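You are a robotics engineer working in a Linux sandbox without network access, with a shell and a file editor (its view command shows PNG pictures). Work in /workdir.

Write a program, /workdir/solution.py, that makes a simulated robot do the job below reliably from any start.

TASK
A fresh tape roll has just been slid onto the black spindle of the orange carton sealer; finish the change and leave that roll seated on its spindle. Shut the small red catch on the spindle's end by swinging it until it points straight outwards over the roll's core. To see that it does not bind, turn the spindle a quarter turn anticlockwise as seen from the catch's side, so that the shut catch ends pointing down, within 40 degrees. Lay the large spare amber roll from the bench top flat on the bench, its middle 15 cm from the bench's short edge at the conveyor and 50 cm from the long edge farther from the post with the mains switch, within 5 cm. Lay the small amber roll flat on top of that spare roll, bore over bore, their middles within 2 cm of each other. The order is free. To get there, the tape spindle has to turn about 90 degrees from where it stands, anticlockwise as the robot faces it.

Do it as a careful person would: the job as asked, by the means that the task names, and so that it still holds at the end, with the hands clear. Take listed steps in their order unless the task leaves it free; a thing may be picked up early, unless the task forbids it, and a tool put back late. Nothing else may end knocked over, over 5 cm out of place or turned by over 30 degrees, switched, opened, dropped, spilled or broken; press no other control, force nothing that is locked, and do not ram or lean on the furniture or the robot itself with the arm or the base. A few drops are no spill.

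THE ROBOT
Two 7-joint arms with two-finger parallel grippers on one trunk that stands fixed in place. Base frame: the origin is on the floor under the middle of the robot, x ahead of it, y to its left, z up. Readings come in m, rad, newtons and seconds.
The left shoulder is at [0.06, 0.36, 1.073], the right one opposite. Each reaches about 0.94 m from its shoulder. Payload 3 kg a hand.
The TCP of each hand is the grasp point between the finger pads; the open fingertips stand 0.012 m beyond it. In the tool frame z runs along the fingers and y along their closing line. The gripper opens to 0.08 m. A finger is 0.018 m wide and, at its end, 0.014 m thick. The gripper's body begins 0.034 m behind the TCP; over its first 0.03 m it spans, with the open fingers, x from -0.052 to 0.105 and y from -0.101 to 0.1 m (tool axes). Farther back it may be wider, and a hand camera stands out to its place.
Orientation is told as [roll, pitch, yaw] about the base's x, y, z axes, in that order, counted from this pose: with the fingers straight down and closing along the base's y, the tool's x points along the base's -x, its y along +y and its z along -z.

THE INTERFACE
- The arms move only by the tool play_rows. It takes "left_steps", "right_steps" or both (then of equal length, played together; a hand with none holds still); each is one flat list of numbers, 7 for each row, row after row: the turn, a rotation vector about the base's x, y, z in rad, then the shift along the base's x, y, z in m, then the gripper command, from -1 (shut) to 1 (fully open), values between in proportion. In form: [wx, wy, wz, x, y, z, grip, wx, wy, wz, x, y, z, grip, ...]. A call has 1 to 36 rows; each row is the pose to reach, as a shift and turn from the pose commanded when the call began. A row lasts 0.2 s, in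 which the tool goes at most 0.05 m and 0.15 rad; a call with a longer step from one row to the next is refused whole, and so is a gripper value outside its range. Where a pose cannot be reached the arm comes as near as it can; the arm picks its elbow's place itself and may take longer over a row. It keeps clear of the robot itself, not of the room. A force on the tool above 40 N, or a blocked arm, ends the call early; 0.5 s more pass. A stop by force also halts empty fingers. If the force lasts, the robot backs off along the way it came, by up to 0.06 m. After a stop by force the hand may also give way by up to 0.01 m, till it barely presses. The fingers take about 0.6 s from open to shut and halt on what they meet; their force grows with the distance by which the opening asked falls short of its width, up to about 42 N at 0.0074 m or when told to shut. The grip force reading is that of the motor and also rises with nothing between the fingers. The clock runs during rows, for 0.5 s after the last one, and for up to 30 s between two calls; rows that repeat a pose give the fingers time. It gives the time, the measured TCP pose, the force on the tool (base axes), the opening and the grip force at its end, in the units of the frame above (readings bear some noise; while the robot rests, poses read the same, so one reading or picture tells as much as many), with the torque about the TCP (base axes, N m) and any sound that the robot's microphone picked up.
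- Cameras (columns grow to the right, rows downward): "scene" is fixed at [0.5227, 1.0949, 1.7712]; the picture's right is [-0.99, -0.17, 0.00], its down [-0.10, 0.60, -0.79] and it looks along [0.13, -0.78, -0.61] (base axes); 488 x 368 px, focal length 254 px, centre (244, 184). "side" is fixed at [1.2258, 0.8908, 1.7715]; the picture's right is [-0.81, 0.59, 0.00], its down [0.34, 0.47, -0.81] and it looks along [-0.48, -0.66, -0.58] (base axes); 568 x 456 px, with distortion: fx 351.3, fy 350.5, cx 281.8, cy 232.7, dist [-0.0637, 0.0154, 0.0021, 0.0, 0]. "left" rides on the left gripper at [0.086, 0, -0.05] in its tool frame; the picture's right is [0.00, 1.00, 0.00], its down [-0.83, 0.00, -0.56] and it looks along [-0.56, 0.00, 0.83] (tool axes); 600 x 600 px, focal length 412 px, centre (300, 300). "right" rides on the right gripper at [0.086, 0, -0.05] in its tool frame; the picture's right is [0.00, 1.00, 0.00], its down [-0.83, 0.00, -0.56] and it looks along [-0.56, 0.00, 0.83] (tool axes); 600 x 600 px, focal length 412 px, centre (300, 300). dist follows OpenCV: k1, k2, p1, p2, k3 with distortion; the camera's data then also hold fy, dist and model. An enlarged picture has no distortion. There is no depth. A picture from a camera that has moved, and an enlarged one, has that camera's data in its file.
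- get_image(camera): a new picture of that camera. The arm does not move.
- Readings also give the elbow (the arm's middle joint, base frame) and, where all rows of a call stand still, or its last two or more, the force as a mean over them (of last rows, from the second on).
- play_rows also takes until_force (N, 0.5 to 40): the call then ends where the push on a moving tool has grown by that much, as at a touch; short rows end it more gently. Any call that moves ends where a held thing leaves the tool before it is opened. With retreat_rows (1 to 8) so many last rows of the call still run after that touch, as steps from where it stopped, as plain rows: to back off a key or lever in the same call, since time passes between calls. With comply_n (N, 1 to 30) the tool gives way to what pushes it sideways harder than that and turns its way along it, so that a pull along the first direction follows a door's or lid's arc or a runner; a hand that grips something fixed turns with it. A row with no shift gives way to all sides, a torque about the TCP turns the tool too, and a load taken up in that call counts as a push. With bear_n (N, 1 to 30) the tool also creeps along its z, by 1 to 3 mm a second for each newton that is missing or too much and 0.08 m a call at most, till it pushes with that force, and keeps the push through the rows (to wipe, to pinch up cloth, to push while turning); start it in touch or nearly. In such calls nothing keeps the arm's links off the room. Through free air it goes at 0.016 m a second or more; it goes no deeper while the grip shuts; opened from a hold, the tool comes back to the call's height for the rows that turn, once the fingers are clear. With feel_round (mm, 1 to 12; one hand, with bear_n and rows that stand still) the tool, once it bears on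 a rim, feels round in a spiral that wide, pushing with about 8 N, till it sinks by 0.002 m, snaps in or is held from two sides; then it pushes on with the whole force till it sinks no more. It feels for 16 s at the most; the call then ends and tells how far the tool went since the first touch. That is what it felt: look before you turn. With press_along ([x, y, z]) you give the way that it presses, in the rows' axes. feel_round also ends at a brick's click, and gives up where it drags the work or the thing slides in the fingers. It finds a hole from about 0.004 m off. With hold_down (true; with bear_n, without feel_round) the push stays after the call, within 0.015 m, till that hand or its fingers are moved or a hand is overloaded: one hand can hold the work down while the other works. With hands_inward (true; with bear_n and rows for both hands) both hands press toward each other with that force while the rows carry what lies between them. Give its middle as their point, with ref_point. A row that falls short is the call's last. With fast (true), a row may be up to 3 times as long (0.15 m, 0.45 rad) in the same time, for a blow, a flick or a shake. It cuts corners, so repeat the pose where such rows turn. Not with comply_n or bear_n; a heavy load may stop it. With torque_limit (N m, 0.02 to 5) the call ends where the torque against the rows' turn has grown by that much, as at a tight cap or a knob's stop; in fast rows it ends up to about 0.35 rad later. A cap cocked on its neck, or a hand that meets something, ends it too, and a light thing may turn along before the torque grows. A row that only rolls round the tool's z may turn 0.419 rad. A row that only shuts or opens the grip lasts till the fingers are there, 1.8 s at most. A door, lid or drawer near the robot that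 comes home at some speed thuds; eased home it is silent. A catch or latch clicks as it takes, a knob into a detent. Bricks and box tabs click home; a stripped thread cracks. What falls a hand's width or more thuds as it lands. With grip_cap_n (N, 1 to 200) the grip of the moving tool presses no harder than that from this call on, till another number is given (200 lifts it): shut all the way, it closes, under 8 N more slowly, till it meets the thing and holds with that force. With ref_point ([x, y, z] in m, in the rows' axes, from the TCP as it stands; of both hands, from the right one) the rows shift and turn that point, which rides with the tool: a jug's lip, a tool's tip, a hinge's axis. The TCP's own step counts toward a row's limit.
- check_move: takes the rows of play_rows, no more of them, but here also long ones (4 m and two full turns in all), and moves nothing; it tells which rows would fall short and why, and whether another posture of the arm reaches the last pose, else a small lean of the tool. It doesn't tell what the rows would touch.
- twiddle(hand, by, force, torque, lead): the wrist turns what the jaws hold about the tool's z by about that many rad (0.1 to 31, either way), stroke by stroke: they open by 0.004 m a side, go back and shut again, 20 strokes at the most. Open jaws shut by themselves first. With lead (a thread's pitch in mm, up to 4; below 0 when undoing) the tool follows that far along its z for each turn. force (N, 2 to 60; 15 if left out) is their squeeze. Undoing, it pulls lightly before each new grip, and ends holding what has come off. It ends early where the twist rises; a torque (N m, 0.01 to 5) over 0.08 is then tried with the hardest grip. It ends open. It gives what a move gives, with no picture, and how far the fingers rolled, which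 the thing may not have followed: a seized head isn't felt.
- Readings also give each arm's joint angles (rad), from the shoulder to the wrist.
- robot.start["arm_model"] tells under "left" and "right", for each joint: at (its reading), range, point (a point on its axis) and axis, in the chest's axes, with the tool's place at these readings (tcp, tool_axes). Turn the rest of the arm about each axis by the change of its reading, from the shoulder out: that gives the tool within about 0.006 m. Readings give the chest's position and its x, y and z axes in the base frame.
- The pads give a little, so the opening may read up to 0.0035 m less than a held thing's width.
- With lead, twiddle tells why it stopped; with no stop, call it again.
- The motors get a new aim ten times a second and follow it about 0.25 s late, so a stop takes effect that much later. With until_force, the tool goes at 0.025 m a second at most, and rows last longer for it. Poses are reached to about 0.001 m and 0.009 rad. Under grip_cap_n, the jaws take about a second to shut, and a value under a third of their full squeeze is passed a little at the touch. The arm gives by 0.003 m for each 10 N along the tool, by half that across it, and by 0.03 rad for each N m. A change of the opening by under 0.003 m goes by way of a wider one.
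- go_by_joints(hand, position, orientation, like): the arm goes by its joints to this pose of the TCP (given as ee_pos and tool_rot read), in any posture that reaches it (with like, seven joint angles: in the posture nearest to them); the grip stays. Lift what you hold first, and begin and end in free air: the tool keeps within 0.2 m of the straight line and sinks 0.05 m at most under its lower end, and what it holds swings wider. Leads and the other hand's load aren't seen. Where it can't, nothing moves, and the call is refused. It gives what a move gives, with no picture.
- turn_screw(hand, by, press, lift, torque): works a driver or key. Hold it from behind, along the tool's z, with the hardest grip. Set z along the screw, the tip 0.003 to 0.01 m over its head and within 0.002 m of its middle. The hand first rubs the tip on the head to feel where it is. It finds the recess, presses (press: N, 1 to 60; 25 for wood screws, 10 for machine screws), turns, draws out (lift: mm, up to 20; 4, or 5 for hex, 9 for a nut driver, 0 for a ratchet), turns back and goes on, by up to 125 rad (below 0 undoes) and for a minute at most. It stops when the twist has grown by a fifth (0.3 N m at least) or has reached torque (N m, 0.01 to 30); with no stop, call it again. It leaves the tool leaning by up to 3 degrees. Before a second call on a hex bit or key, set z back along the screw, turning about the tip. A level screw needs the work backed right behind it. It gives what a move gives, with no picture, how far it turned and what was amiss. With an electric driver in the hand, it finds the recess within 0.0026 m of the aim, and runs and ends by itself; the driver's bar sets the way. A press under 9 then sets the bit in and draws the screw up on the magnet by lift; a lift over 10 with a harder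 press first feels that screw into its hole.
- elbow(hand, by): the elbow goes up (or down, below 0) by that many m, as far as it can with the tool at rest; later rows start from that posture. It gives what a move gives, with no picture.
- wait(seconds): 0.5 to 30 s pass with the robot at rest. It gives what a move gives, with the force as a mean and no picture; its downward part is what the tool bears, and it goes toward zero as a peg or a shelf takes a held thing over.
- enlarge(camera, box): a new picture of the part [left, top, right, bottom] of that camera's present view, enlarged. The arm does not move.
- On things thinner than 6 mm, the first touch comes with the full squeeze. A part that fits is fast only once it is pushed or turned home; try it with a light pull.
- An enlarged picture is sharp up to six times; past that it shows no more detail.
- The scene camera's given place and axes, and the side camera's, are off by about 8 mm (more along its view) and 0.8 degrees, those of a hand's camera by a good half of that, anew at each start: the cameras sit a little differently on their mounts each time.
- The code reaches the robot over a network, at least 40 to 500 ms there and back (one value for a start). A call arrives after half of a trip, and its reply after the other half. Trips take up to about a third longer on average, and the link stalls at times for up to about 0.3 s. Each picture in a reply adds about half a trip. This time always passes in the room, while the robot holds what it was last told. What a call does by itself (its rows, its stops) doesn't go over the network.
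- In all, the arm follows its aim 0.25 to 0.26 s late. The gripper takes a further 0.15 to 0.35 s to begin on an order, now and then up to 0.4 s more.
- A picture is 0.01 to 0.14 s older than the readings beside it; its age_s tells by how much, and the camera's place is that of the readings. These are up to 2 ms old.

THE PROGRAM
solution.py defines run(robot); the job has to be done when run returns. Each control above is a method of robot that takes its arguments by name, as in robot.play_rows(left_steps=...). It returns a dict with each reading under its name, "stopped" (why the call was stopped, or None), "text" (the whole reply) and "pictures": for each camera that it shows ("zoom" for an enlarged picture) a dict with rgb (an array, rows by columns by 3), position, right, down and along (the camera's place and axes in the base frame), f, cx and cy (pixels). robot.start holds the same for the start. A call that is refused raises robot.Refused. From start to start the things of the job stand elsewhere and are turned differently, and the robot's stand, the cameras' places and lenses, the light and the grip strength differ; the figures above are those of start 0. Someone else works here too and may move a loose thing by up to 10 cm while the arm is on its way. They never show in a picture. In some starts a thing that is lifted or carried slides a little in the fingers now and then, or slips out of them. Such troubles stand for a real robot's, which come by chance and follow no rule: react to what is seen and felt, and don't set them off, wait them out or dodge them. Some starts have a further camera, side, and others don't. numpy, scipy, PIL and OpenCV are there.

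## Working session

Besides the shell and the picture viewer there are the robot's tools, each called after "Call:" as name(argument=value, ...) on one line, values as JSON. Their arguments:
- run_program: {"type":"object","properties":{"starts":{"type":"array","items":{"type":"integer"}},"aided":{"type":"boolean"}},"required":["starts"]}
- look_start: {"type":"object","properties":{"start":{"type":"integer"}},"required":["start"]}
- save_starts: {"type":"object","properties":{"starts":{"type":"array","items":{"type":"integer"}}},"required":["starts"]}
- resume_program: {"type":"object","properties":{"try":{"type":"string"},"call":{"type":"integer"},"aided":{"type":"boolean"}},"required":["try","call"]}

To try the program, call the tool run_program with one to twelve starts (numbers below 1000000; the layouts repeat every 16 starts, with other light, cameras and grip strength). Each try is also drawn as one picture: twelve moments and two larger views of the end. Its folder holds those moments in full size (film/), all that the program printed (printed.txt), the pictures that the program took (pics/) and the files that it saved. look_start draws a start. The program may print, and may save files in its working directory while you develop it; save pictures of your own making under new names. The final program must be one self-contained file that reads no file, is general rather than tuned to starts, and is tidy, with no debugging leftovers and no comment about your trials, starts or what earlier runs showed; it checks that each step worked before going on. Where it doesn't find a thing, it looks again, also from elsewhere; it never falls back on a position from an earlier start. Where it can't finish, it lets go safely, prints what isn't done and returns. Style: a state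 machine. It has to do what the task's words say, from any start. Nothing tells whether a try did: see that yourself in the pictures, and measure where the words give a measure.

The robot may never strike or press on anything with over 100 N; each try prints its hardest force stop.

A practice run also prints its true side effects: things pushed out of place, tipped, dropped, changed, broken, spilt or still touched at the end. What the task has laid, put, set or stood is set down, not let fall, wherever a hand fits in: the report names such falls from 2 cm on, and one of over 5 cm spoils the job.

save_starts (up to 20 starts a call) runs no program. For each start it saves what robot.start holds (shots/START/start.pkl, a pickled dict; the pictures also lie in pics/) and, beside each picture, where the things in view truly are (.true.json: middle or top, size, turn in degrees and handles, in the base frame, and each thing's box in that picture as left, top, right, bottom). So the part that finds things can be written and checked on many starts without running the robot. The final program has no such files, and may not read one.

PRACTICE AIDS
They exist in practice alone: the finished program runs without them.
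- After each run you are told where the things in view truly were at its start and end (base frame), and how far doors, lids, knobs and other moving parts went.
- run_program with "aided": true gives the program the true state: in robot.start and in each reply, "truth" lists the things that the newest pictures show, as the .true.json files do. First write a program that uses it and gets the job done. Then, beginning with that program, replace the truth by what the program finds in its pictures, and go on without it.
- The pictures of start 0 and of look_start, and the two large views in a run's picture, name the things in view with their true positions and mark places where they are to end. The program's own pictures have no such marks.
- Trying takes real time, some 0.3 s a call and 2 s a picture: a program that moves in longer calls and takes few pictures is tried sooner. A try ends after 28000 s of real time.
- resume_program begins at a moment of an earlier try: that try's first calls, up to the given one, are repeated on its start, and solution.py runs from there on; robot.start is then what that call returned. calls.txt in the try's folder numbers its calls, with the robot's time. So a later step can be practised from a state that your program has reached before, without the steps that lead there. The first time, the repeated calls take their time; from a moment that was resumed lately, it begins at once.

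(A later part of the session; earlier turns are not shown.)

View /workdir/pics/m_scene.png

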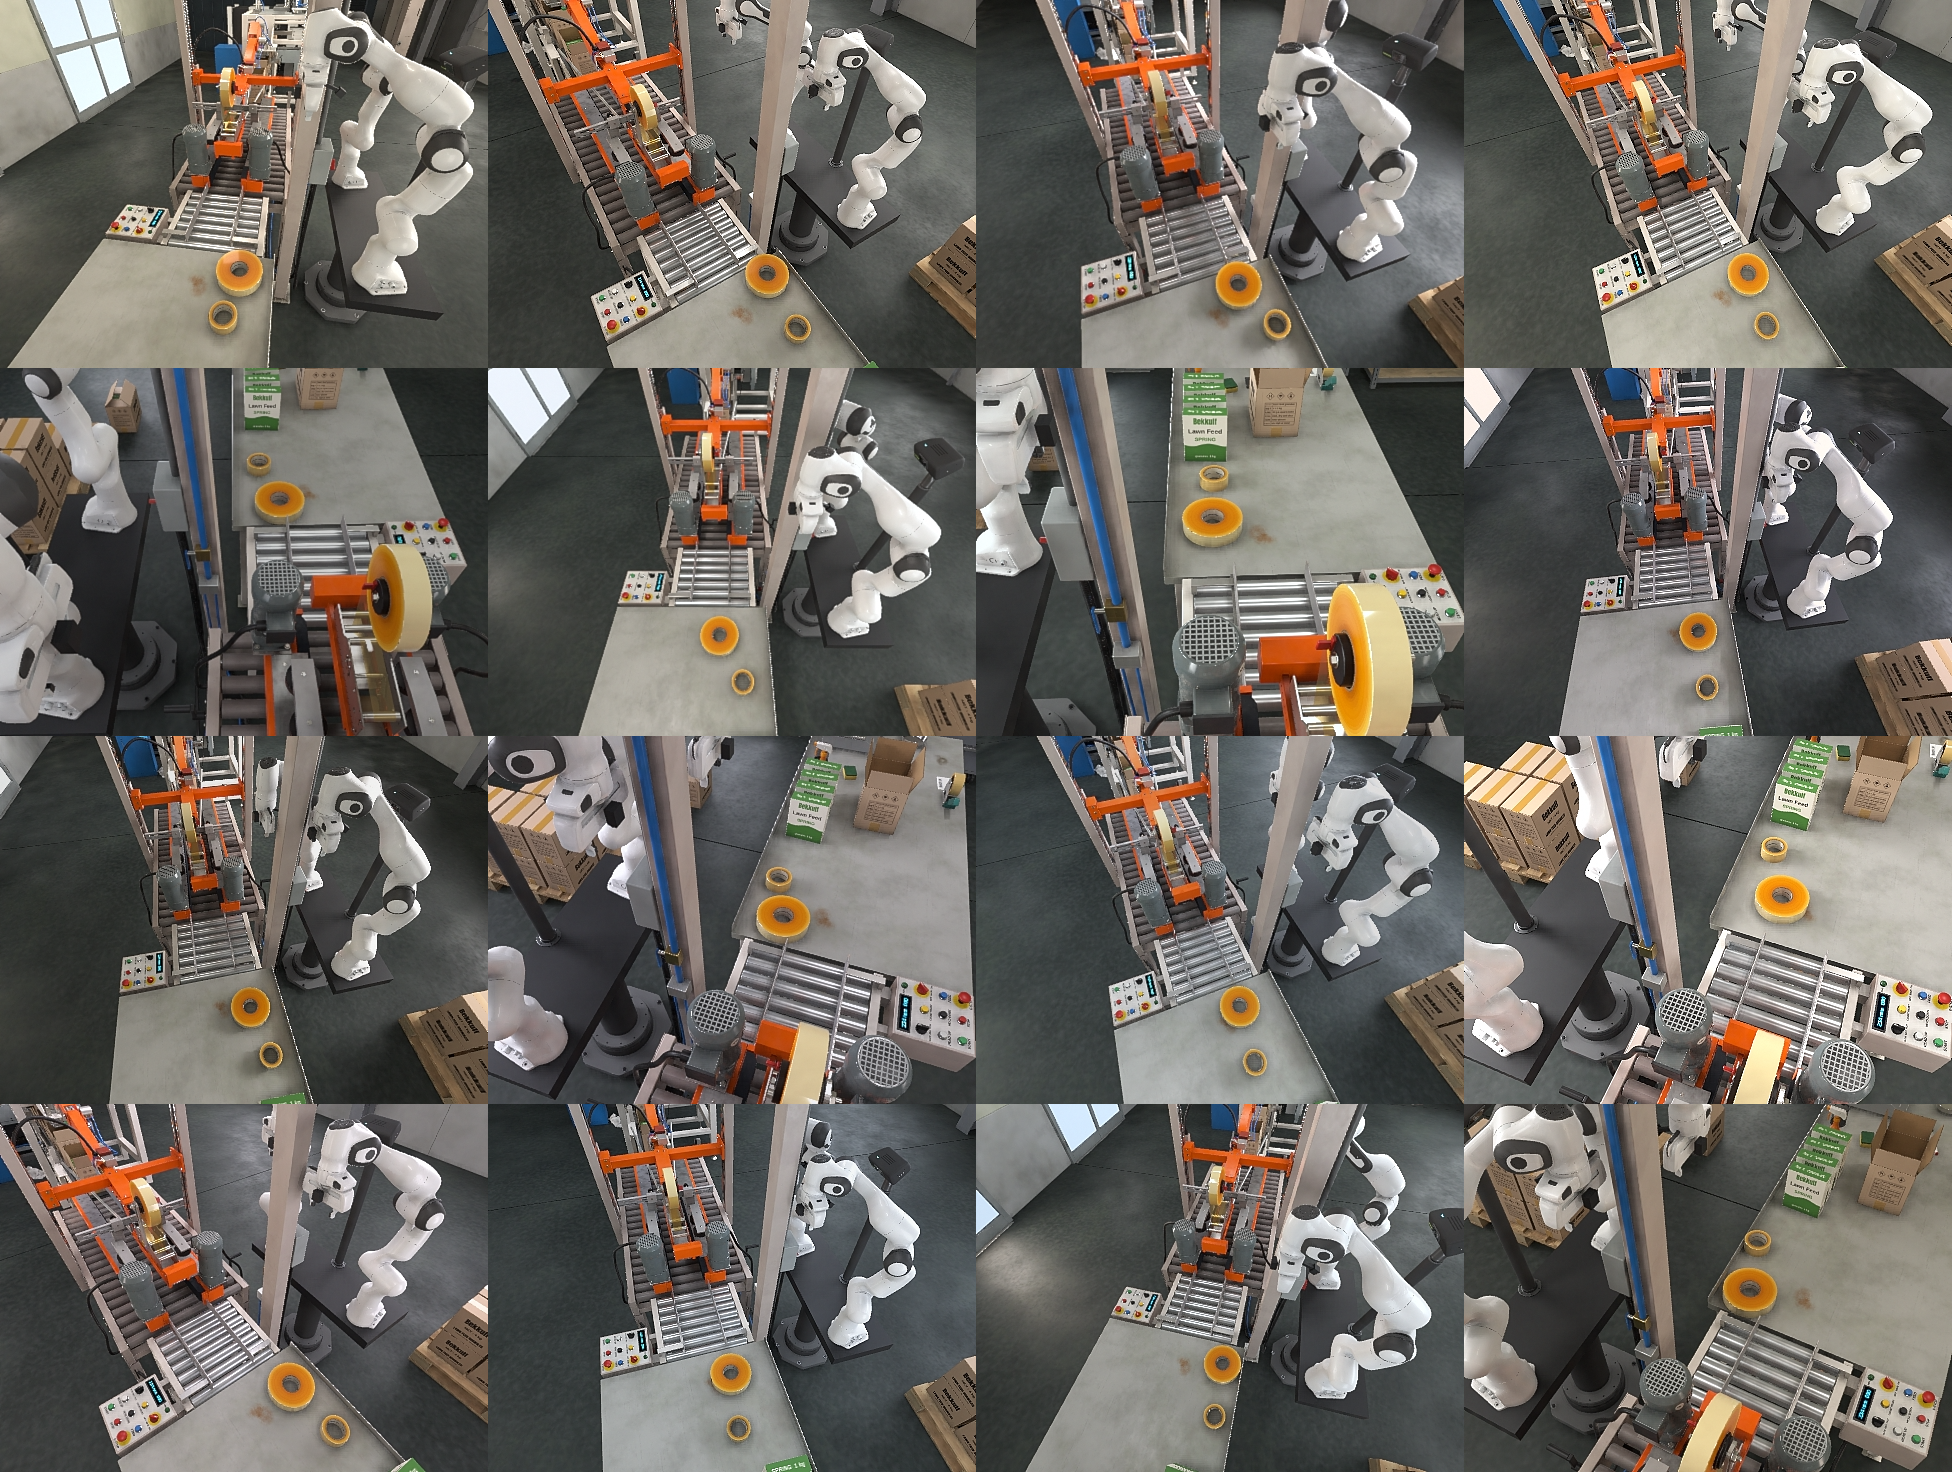

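View /workdir/pics/m_left.png

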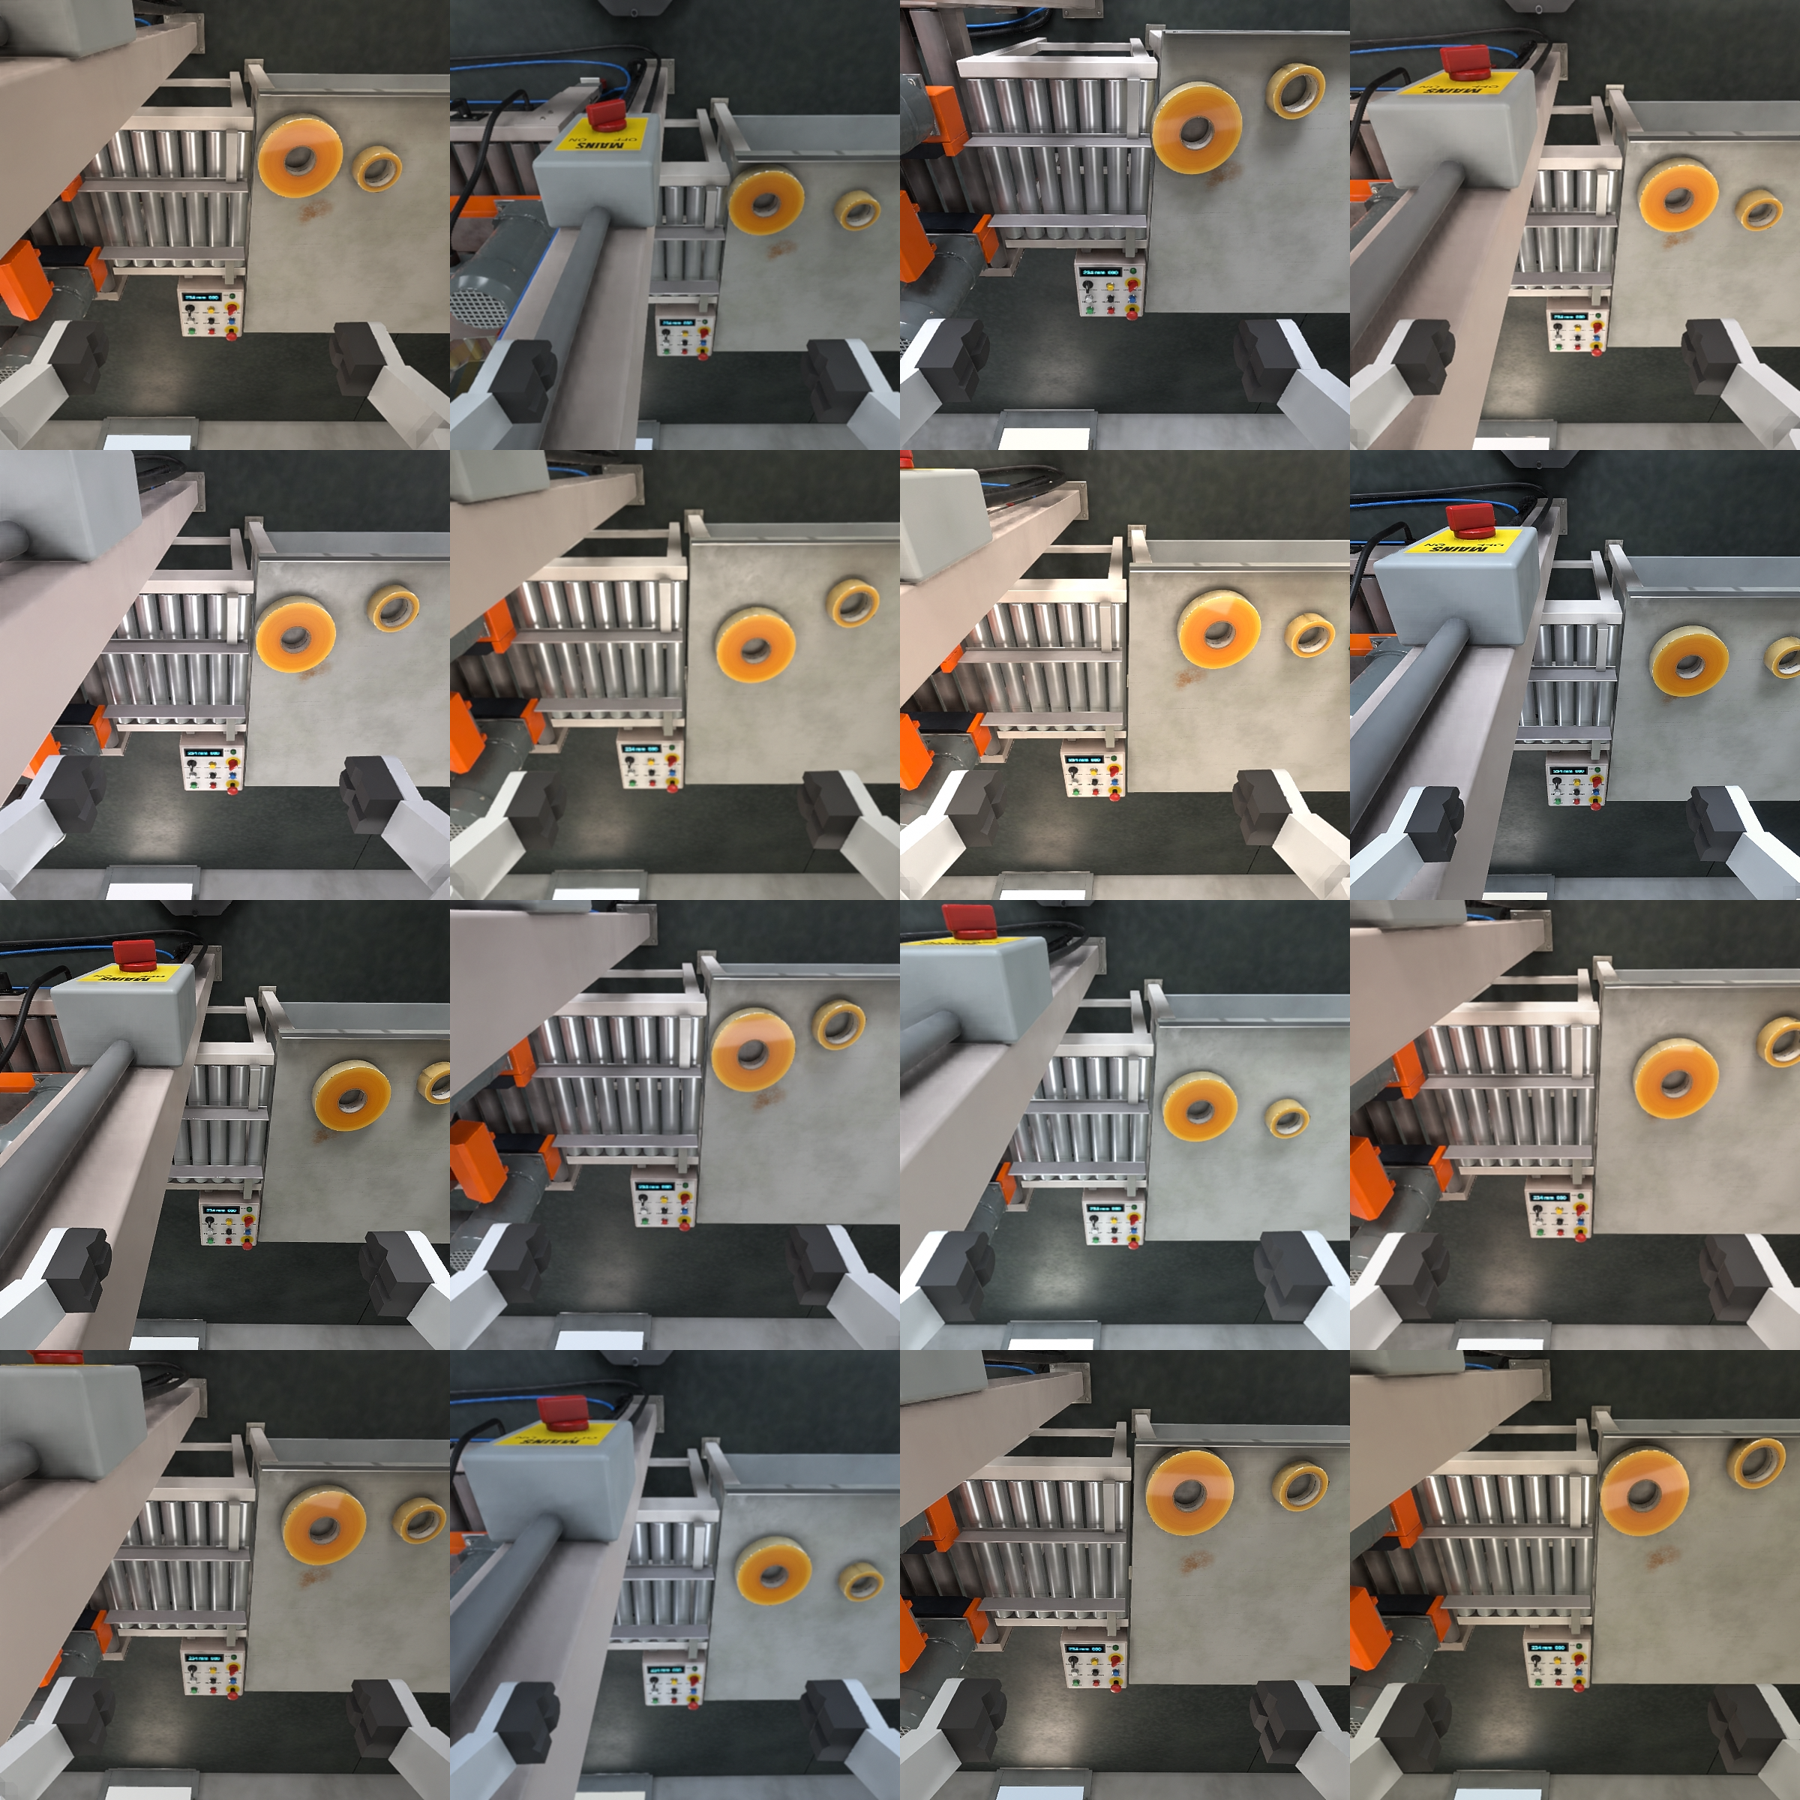

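View /workdir/pics/m_right.png

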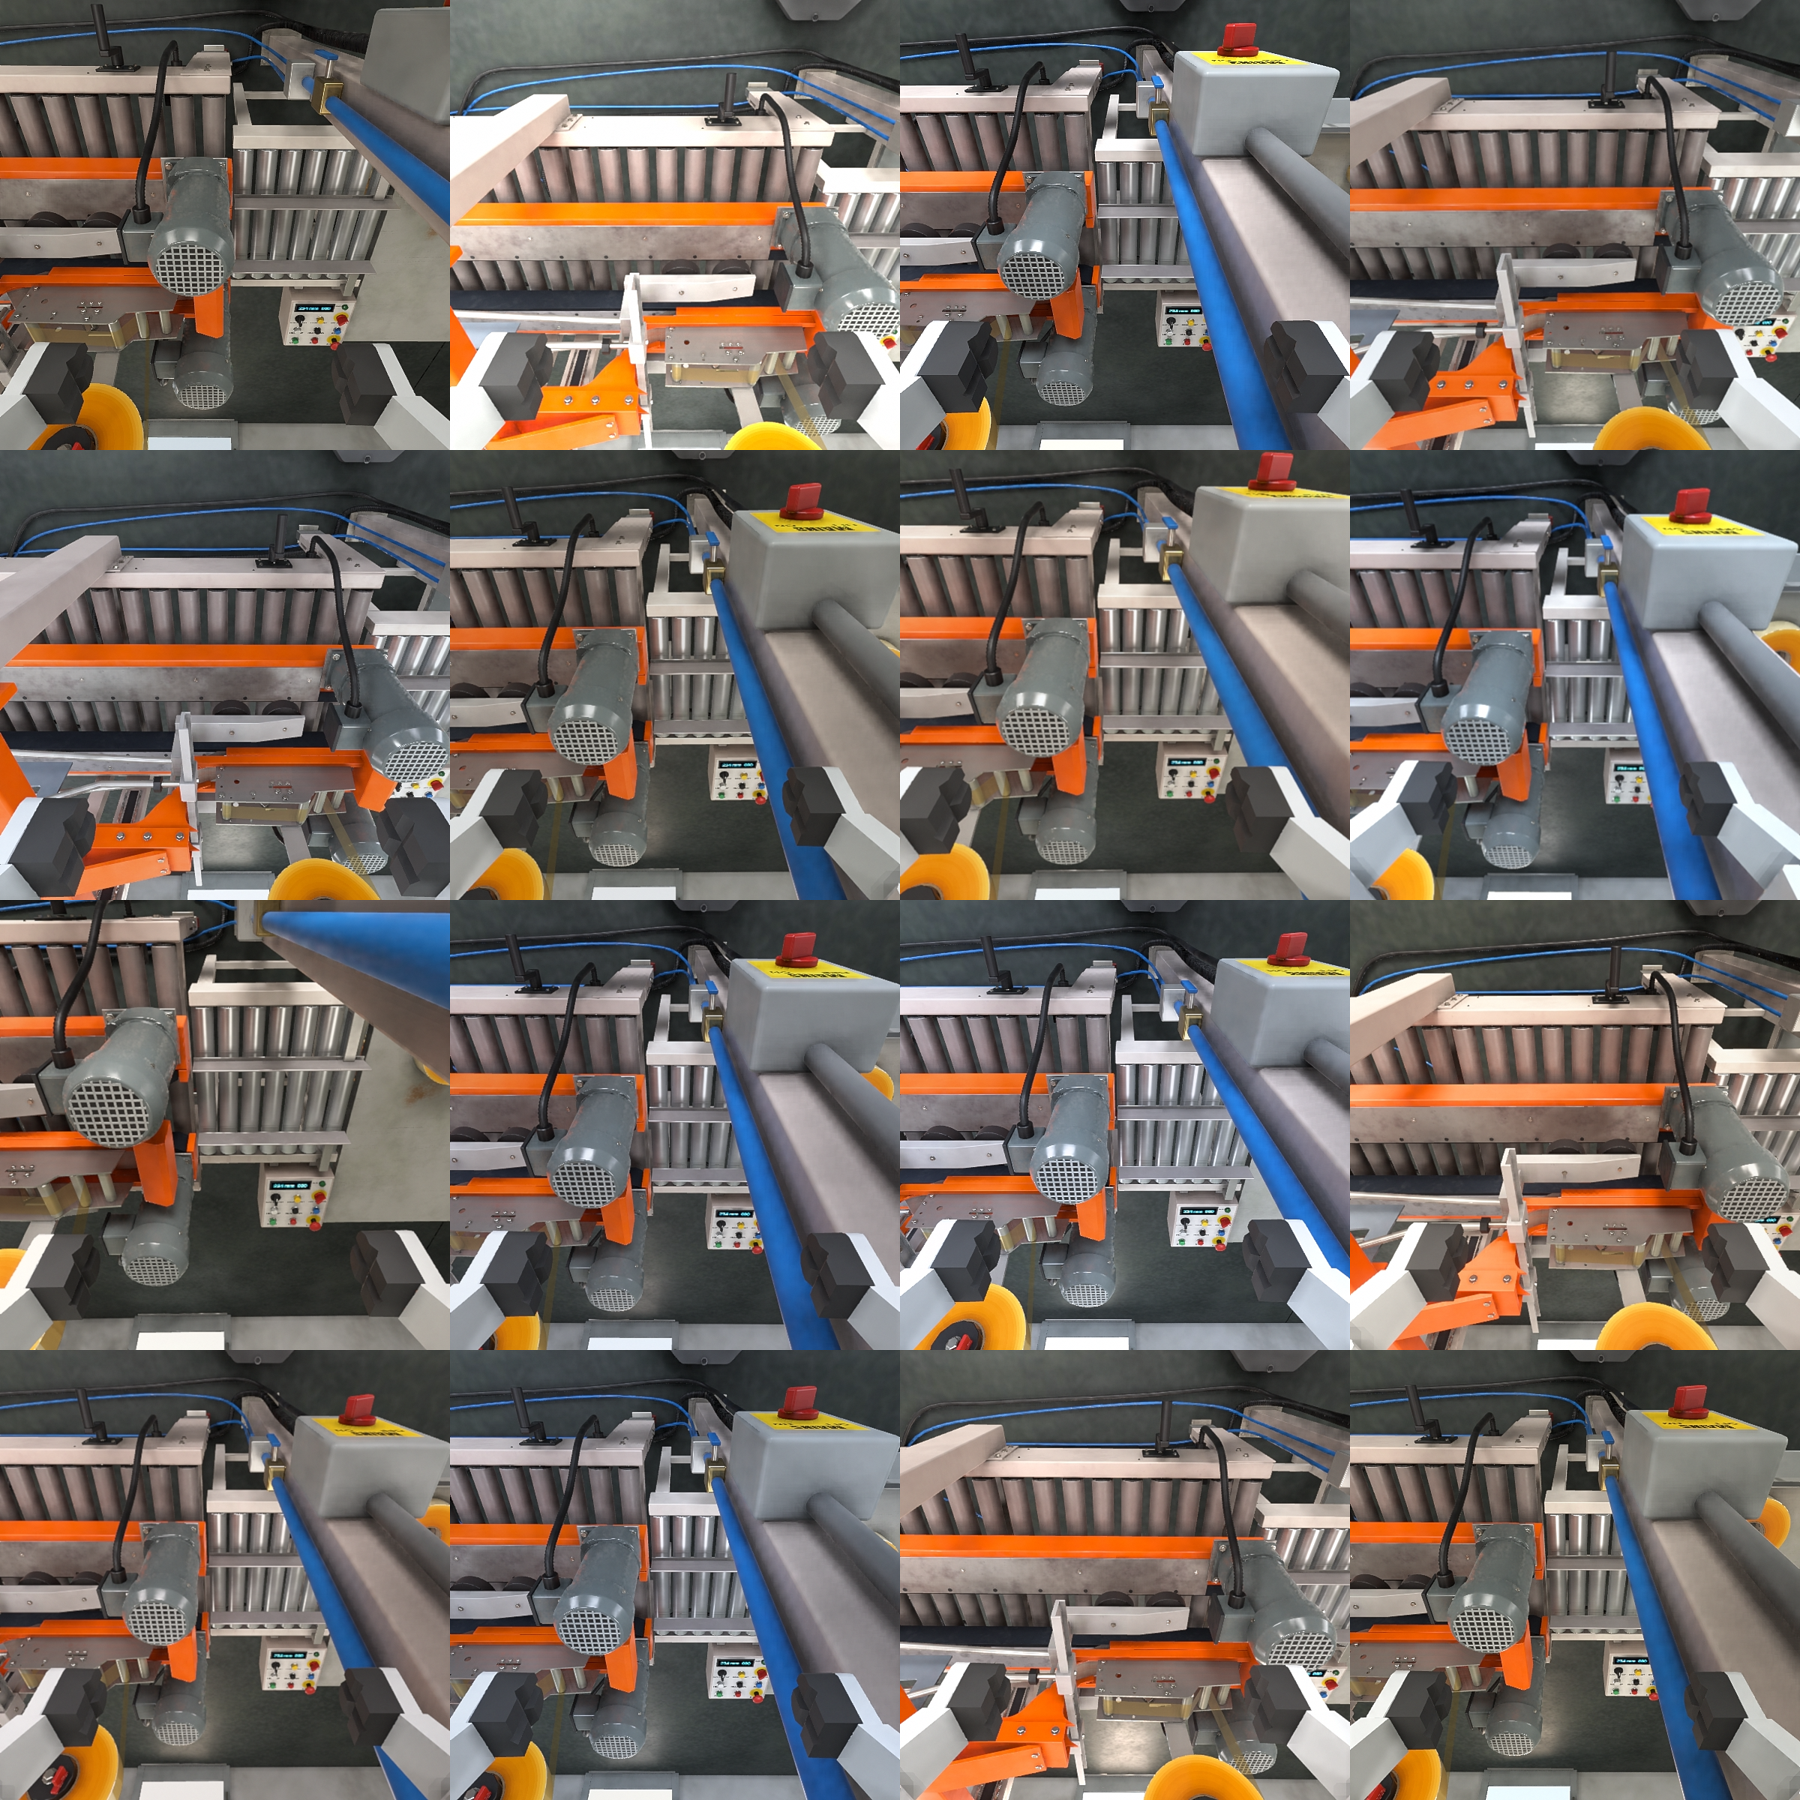

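```bash
mkdir -p /workdir/dev; cd /workdir/dev; cat > util.py <<'E'
import pickle, json, glob, numpy as np, cv2
from PIL import Image
def load(i):
    s=pickle.load(open(f'/workdir/shots/{i}/start.pkl','rb'))
    th={}
    for f in glob.glob(f'/workdir/shots/{i}/pics/*.true.json'):
        for t in json.load(open(f))['things']: th[t['name']]=t
    off=np.array(th['tape spindle']['centre'])-[0.824,-0.379,1.311]
    return s,th,off
def loadpic(path):
    c=json.load(open(path.replace('.png','.json')))
    c={k:(np.array(v) if isinstance(v,list) else v) for k,v in c.items()}
    c['rgb']=np.array(Image.open(path).convert('RGB'))
    return c
def ray(c,u,v):
    d=c['along']+c['right']*(u-c['cx'])/c['f']+c['down']*(v-c['cy'])/c['f']
    return d/np.linalg.norm(d)
def proj(c,P):
    d=np.asarray(P)-c['position']
    z=d@c['along']
    return np.stack([c['cx']+c['f']*(d@c['right'])/z,c['cy']+c['f']*(d@c['down'])/z],-1)
def hit(c,u,v,axis,val):
    d=ray(c,u,v); t=(val-c['position'][axis])/d[axis]
    return c['position']+t*d
def tri(obs):
    A=np.zeros((3,3));b=np.zeros(3)
    for o,d in obs:
        M=np.eye(3)-np.outer(d,d);A+=M;b+=M@o
    p=np.linalg.solve(A,b)
    return p,[np.linalg.norm(np.cross(p-o,d)) for o,d in obs]
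E
python3 -c "
from PIL import Image
ims=[Image.open(f'/workdir/shots/{i}/pics/000_{c}.png') for i,c in [(1,'left'),(7,'left'),(2,'right'),(6,'right'),(6,'left'),(8,'right')]]
M=Image.new('RGB',(1800,1200))
for i,im in enumerate(ims): M.paste(im,((i%3)*600,(i//3)*600))
M.save('/workdir/pics/a.png')
ims=[Image.open(f'/workdir/shots/{i}/pics/000_{c}.png') for i,c in [(4,'scene'),(6,'scene'),(4,'side'),(6,'side')]]
M=Image.new('RGB',(2000,1500))
for i,im in enumerate(ims): M.paste(im.resize((1000,750),Image.LANCZOS),((i%2)*1000,(i//2)*750))
M.save('/workdir/pics/b.png')
"
```

```text
(no output)
```

View /workdir/pics/a.png

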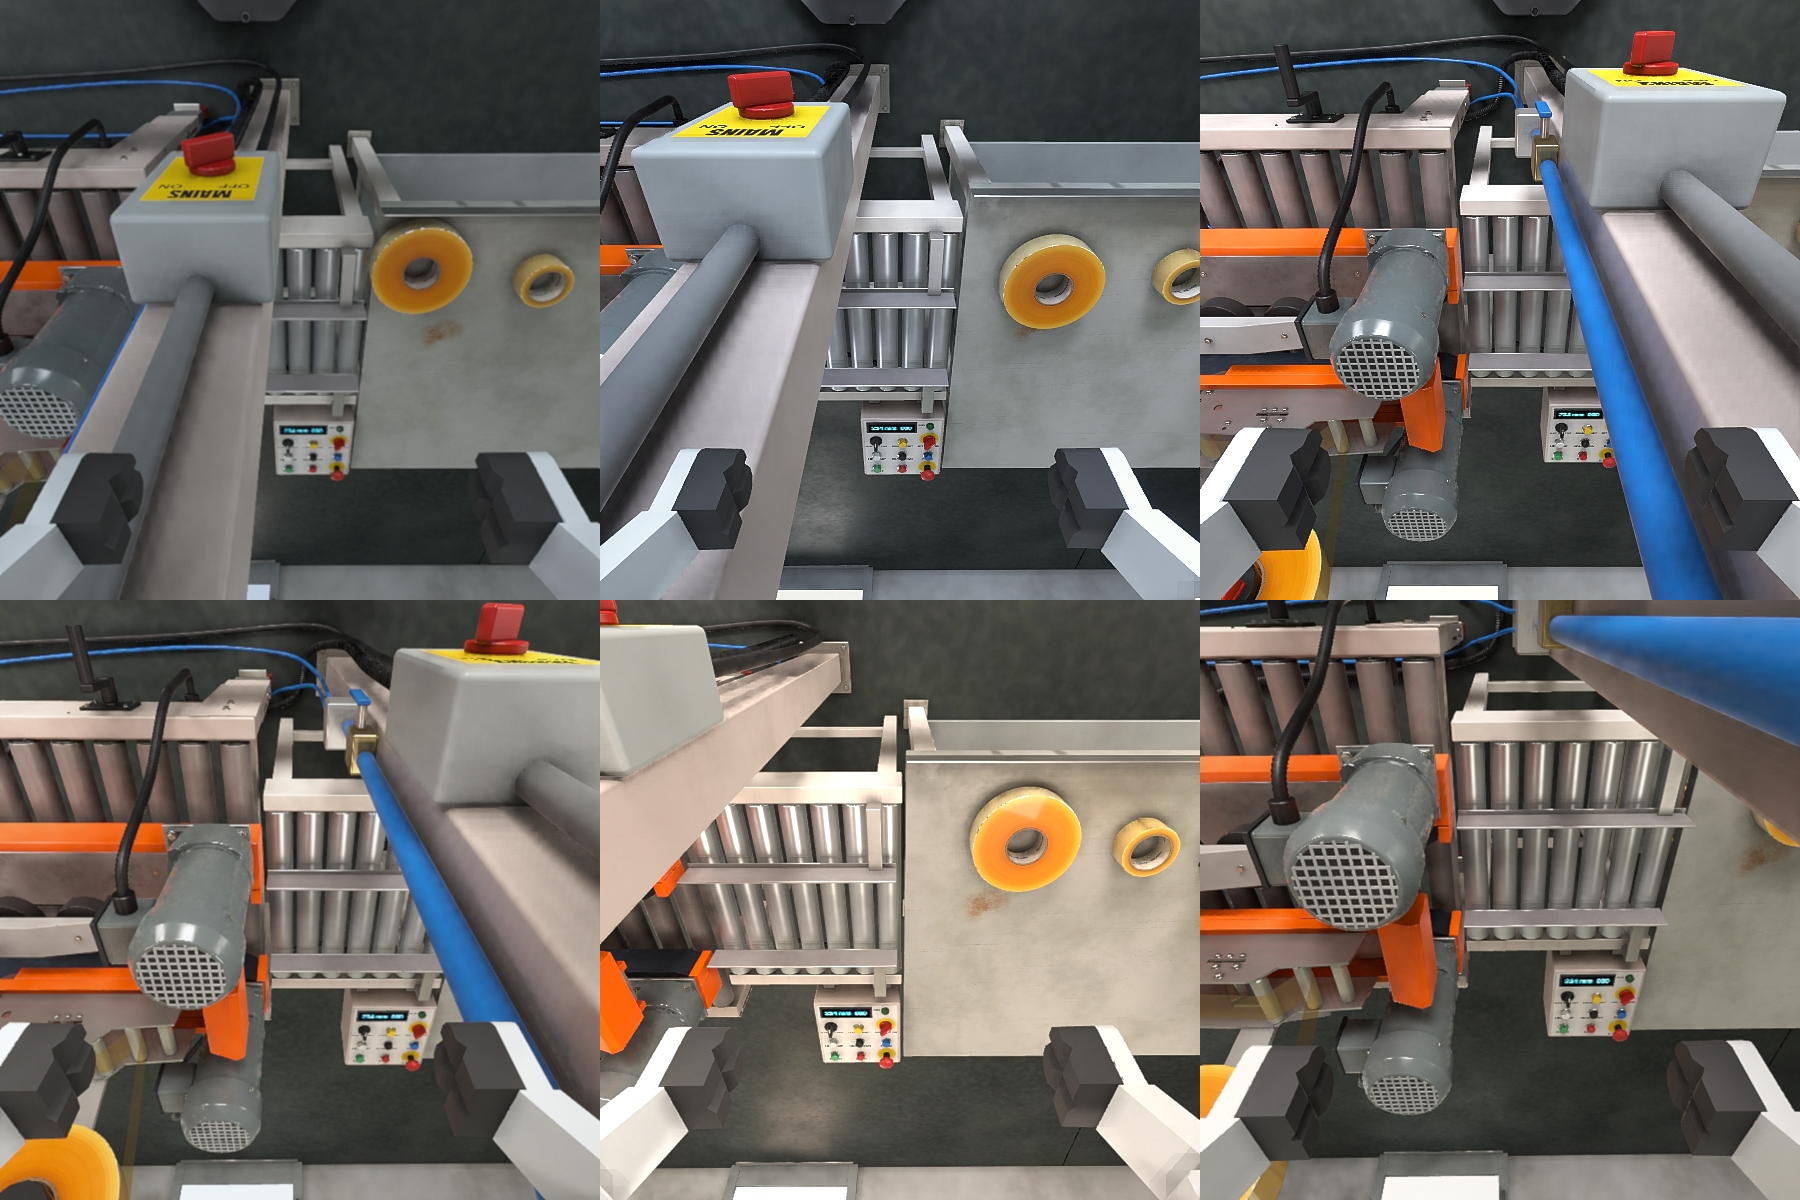

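View /workdir/pics/b.png

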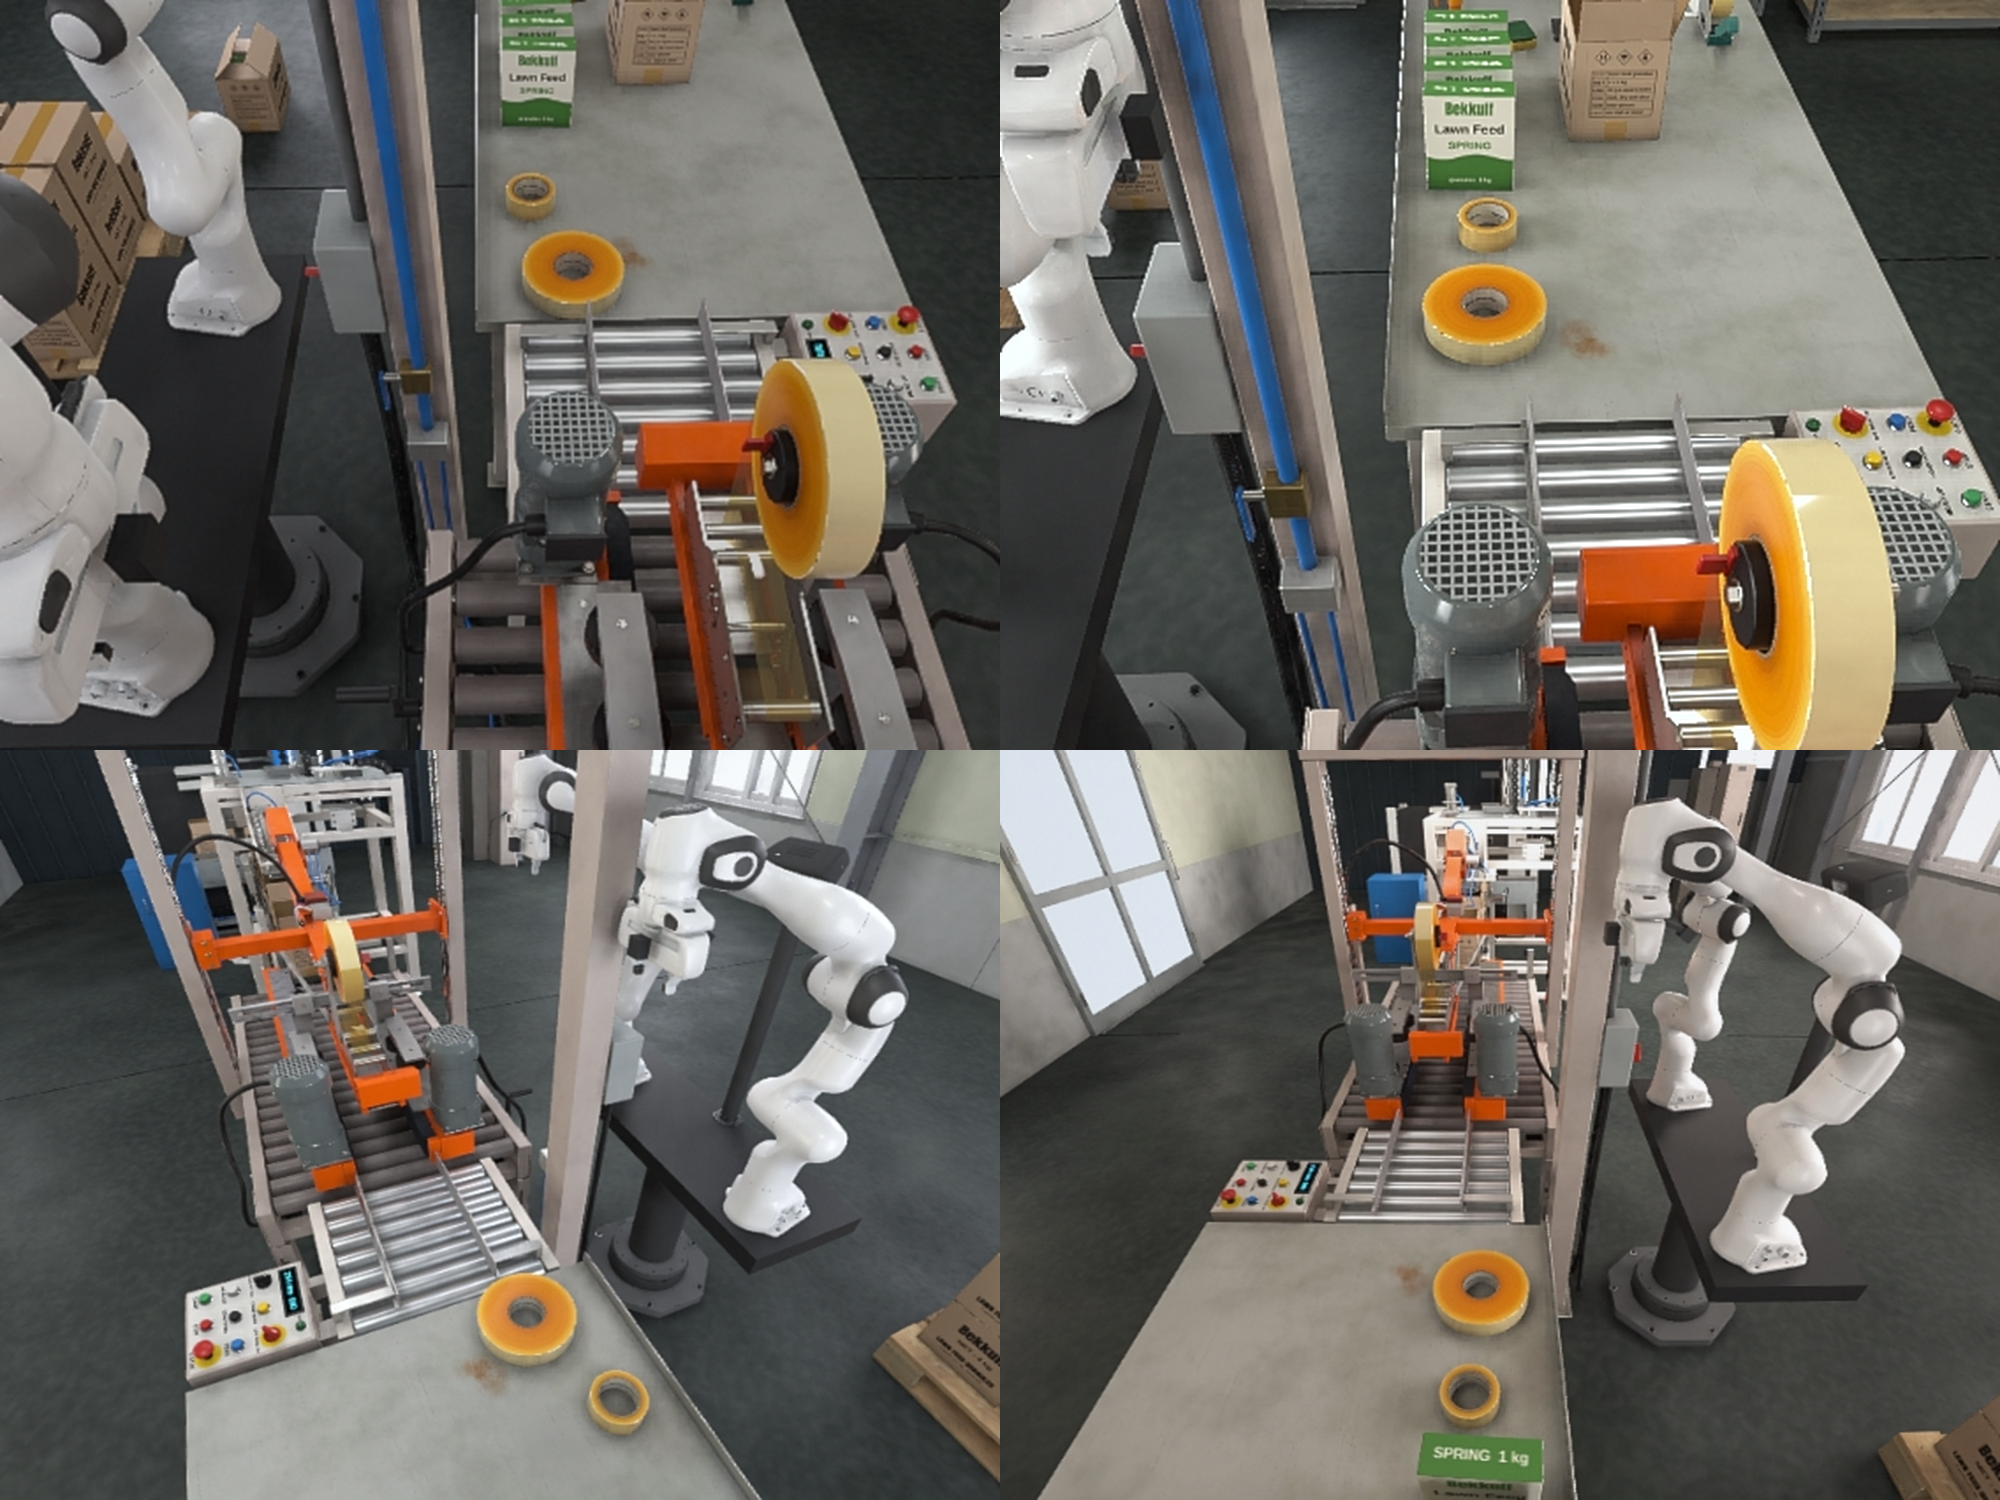

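```bash
cd /workdir/dev; cat > m1.py <<'E'
from util import *
S={i:load(i) for i in range(16)}
def ob(i,cam,u,v):
    s,th,off=S[i]; c=s['pictures'][cam]
    return c['position']-off, ray(c,u,v)
np.set_printoptions(precision=3,suppress=True)
print('box top back left',tri([ob(1,'left',272,303),ob(7,'left',228,262)]))
print('box top back right',tri([ob(1,'left',132,303),ob(7,'left',60,262),ob(2,'right',392,208),ob(6,'right',436,203)]))
print('conduit base',tri([ob(1,'left',197,290),ob(7,'left',140,240),ob(2,'right',478,187),ob(6,'right',535,178)]))
print('pipe base',tri([ob(2,'right',348,168),ob(6,'right',367,160),ob(8,'right',355,30)]))
for i,cam,u,v in [(6,'left',240,88),(6,'left',240,50),(1,'left',290,122),(1,'left',290,82),(0,'left',262,68)]:
    s,th,off=S[i]; print('post foot',hit(s['pictures'][cam],u,v,2,0.0)-off)
for i,cam,u,v in [(6,'left',306,168),(6,'left',304,455),(6,'left',590,168),(6,'left',440,455),(0,'left',343,128),(0,'left',325,443),(0,'left',440,443)]:
    s,th,off=S[i]; print('bench',hit(s['pictures'][cam],u,v,2,0.716)-off)
s,th,off=S[6]; c=s['pictures']['scene']
print(hit(c,426*.488,190*368/750,2,0.716)-off,hit(c,513*.488,190*368/750,2,0.716)-off)
print('motor top', tri([ob(2,'right',180,367),ob(6,'right',180,375),ob(8,'right',143,283),ob(0,'right',252,358)]))
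for i in range(16):
    s,th,off=S[i]; print(i,off, np.array(s['left_ee_pos'])-off, np.array(s['right_ee_pos'])-off, s['left_joint angles'], s['right_joint angles'])
E
python3 m1.py
```

```text
box top back left (array([0.383, 0.123, 1.197]), [np.float64(0.0030002179724963173), np.float64(0.0030002179724962627)])
box top back right (array([0.356, 0.01 , 1.23 ]), [np.float64(0.0012318451456969613), np.float64(0.009911117024426019), np.float64(0.007285540307284447), np.float64(0.009400181574640062)])
conduit base (array([0.339, 0.069, 1.233]), [np.float64(0.0032085063897060217), np.float64(0.00898206029349284), np.float64(0.007717538434782219), np.float64(0.010169694049583886)])
pipe base (array([0.395, 0.002, 0.972]), [np.float64(0.009042227541144419), np.float64(0.005506989650741554), np.float64(0.0035671790994154175)])
post foot [0.462 0.105 0.   ]
post foot [0.357 0.113 0.   ]
post foot [0.45  0.116 0.   ]
post foot [0.328 0.118 0.   ]
post foot [0.463 0.113 0.   ]
bench [0.507 0.31  0.716]
bench [1.372 0.312 0.716]
bench [0.507 0.837 0.716]
bench [1.372 0.725 0.716]
bench [0.495 0.311 0.716]
bench [1.373 0.308 0.716]
bench [1.372 0.648 0.716]
[0.558 0.993 0.716] [0.735 0.983 0.716]
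motor top (array([ 0.61 , -0.22 ,  1.127]), [np.float64(0.009027539307828576), np.float64(0.010505621155794842), np.float64(0.0012641108174403926), np.float64(0.004569505817102428)])
0 [0. 0. 0.] [0.424 0.235 1.435] [ 0.376 -0.164  1.435] [0.099, -0.298, 0.162, 1.41, 0.052, 2.025, 0.278] [0.332, -0.335, 0.15, 1.445, 0.056, 2.028, 0.497]
1 [0.05 0.   0.  ] [0.249 0.152 1.463] [ 0.252 -0.55   1.435] [0.454, -0.422, 0.148, 1.421, 0.072, 2.138, 0.628] [-0.553, -0.508, -0.061, 1.592, -0.033, 2.058, -0.621]
2 [ 0.   -0.05  0.  ] [0.53  0.229 1.435] [ 0.32  -0.053  1.473] [0.3, 0.154, 0.084, 0.876, -0.016, 2.112, 0.375] [0.574, -0.251, 0.145, 1.234, 0.044, 2.157, 0.738]
3 [ 0.   -0.05  0.  ] [0.31  0.18  1.435] [ 0.294 -0.51   1.434] [0.499, -0.429, 0.148, 1.525, 0.068, 2.04, 0.665] [-0.496, -0.513, -0.113, 1.592, -0.063, 2.059, -0.625]
4 [0.05 0.   0.  ] [0.374 0.234 1.435] [ 0.252 -0.55   1.454] [0.11, -0.297, 0.155, 1.408, 0.051, 2.025, 0.281] [-0.445, -0.466, -0.12, 1.489, -0.063, 2.115, -0.586]
5 [ 0.   -0.05  0.  ] [0.427 0.28  1.434] [ 0.315 -0.067  1.435] [0.213, -0.281, 0.091, 1.398, 0.028, 2.023, 0.312] [0.524, -0.393, 0.15, 1.496, 0.065, 2.035, 0.691]
6 [ 0.05 -0.05  0.  ] [0.367 0.298 1.435] [ 0.338 -0.086  1.434] [0.108, -0.33, 0.133, 1.442, 0.047, 2.026, 0.255] [0.457, -0.258, 0.105, 1.375, 0.03, 2.023, 0.572]
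7 [ 0.   -0.05  0.  ] [0.311 0.177 1.434] [ 0.319 -0.055  1.435] [0.546, -0.419, 0.124, 1.518, 0.056, 2.039, 0.684] [0.569, -0.36, 0.136, 1.468, 0.054, 2.03, 0.721]
8 [ 0.   -0.05  0.  ] [0.31  0.179 1.484] [ 0.473 -0.059  1.435] [0.496, -0.293, 0.162, 1.234, 0.058, 2.197, 0.686] [-0.632, 0.333, 1.637, 0.998, -0.394, 2.129, 0.791]
9 [ 0.   -0.05  0.  ] [0.45  0.231 1.461] [ 0.318 -0.059  1.454] [0.318, -0.073, 0.101, 1.084, 0.009, 2.131, 0.424] [0.567, -0.323, 0.136, 1.368, 0.049, 2.093, 0.721]
10 [0. 0. 0.] [0.34 0.23 1.47] [ 0.316 -0.114  1.464] [0.152, -0.428, 0.157, 1.401, 0.079, 2.162, 0.339] [0.421, -0.318, 0.227, 1.325, 0.084, 2.126, 0.679]
11 [ 0.   -0.05  0.  ] [0.44  0.256 1.434] [ 0.299 -0.504  1.435] [0.19, -0.222, 0.15, 1.337, 0.037, 2.025, 0.353] [-0.438, -0.515, -0.133, 1.592, -0.073, 2.059, -0.588]
12 [ 0.   -0.05  0.  ] [0.367 0.233 1.435] [ 0.304 -0.094  1.49 ] [0.241, -0.391, 0.178, 1.491, 0.075, 2.035, 0.438] [0.576, -0.314, 0.094, 1.232, 0.037, 2.222, 0.688]
13 [ 0.   -0.05  0.  ] [0.309 0.181 1.435] [ 0.314 -0.07   1.466] [0.504, -0.431, 0.143, 1.527, 0.066, 2.04, 0.665] [0.44, -0.328, 0.204, 1.33, 0.079, 2.133, 0.675]
14 [ 0.   -0.05  0.  ] [0.42  0.293 1.434] [ 0.294 -0.51   1.435] [0.12, -0.316, 0.133, 1.429, 0.045, 2.026, 0.267] [-0.461, -0.515, -0.133, 1.592, -0.073, 2.059, -0.613]
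15 [ 0.   -0.05  0.  ] [0.439 0.258 1.435] [ 0.318 -0.06   1.463] [0.176, -0.227, 0.157, 1.34, 0.038, 2.025, 0.347] [0.426, -0.309, 0.229, 1.319, 0.082, 2.122, 0.688]
```

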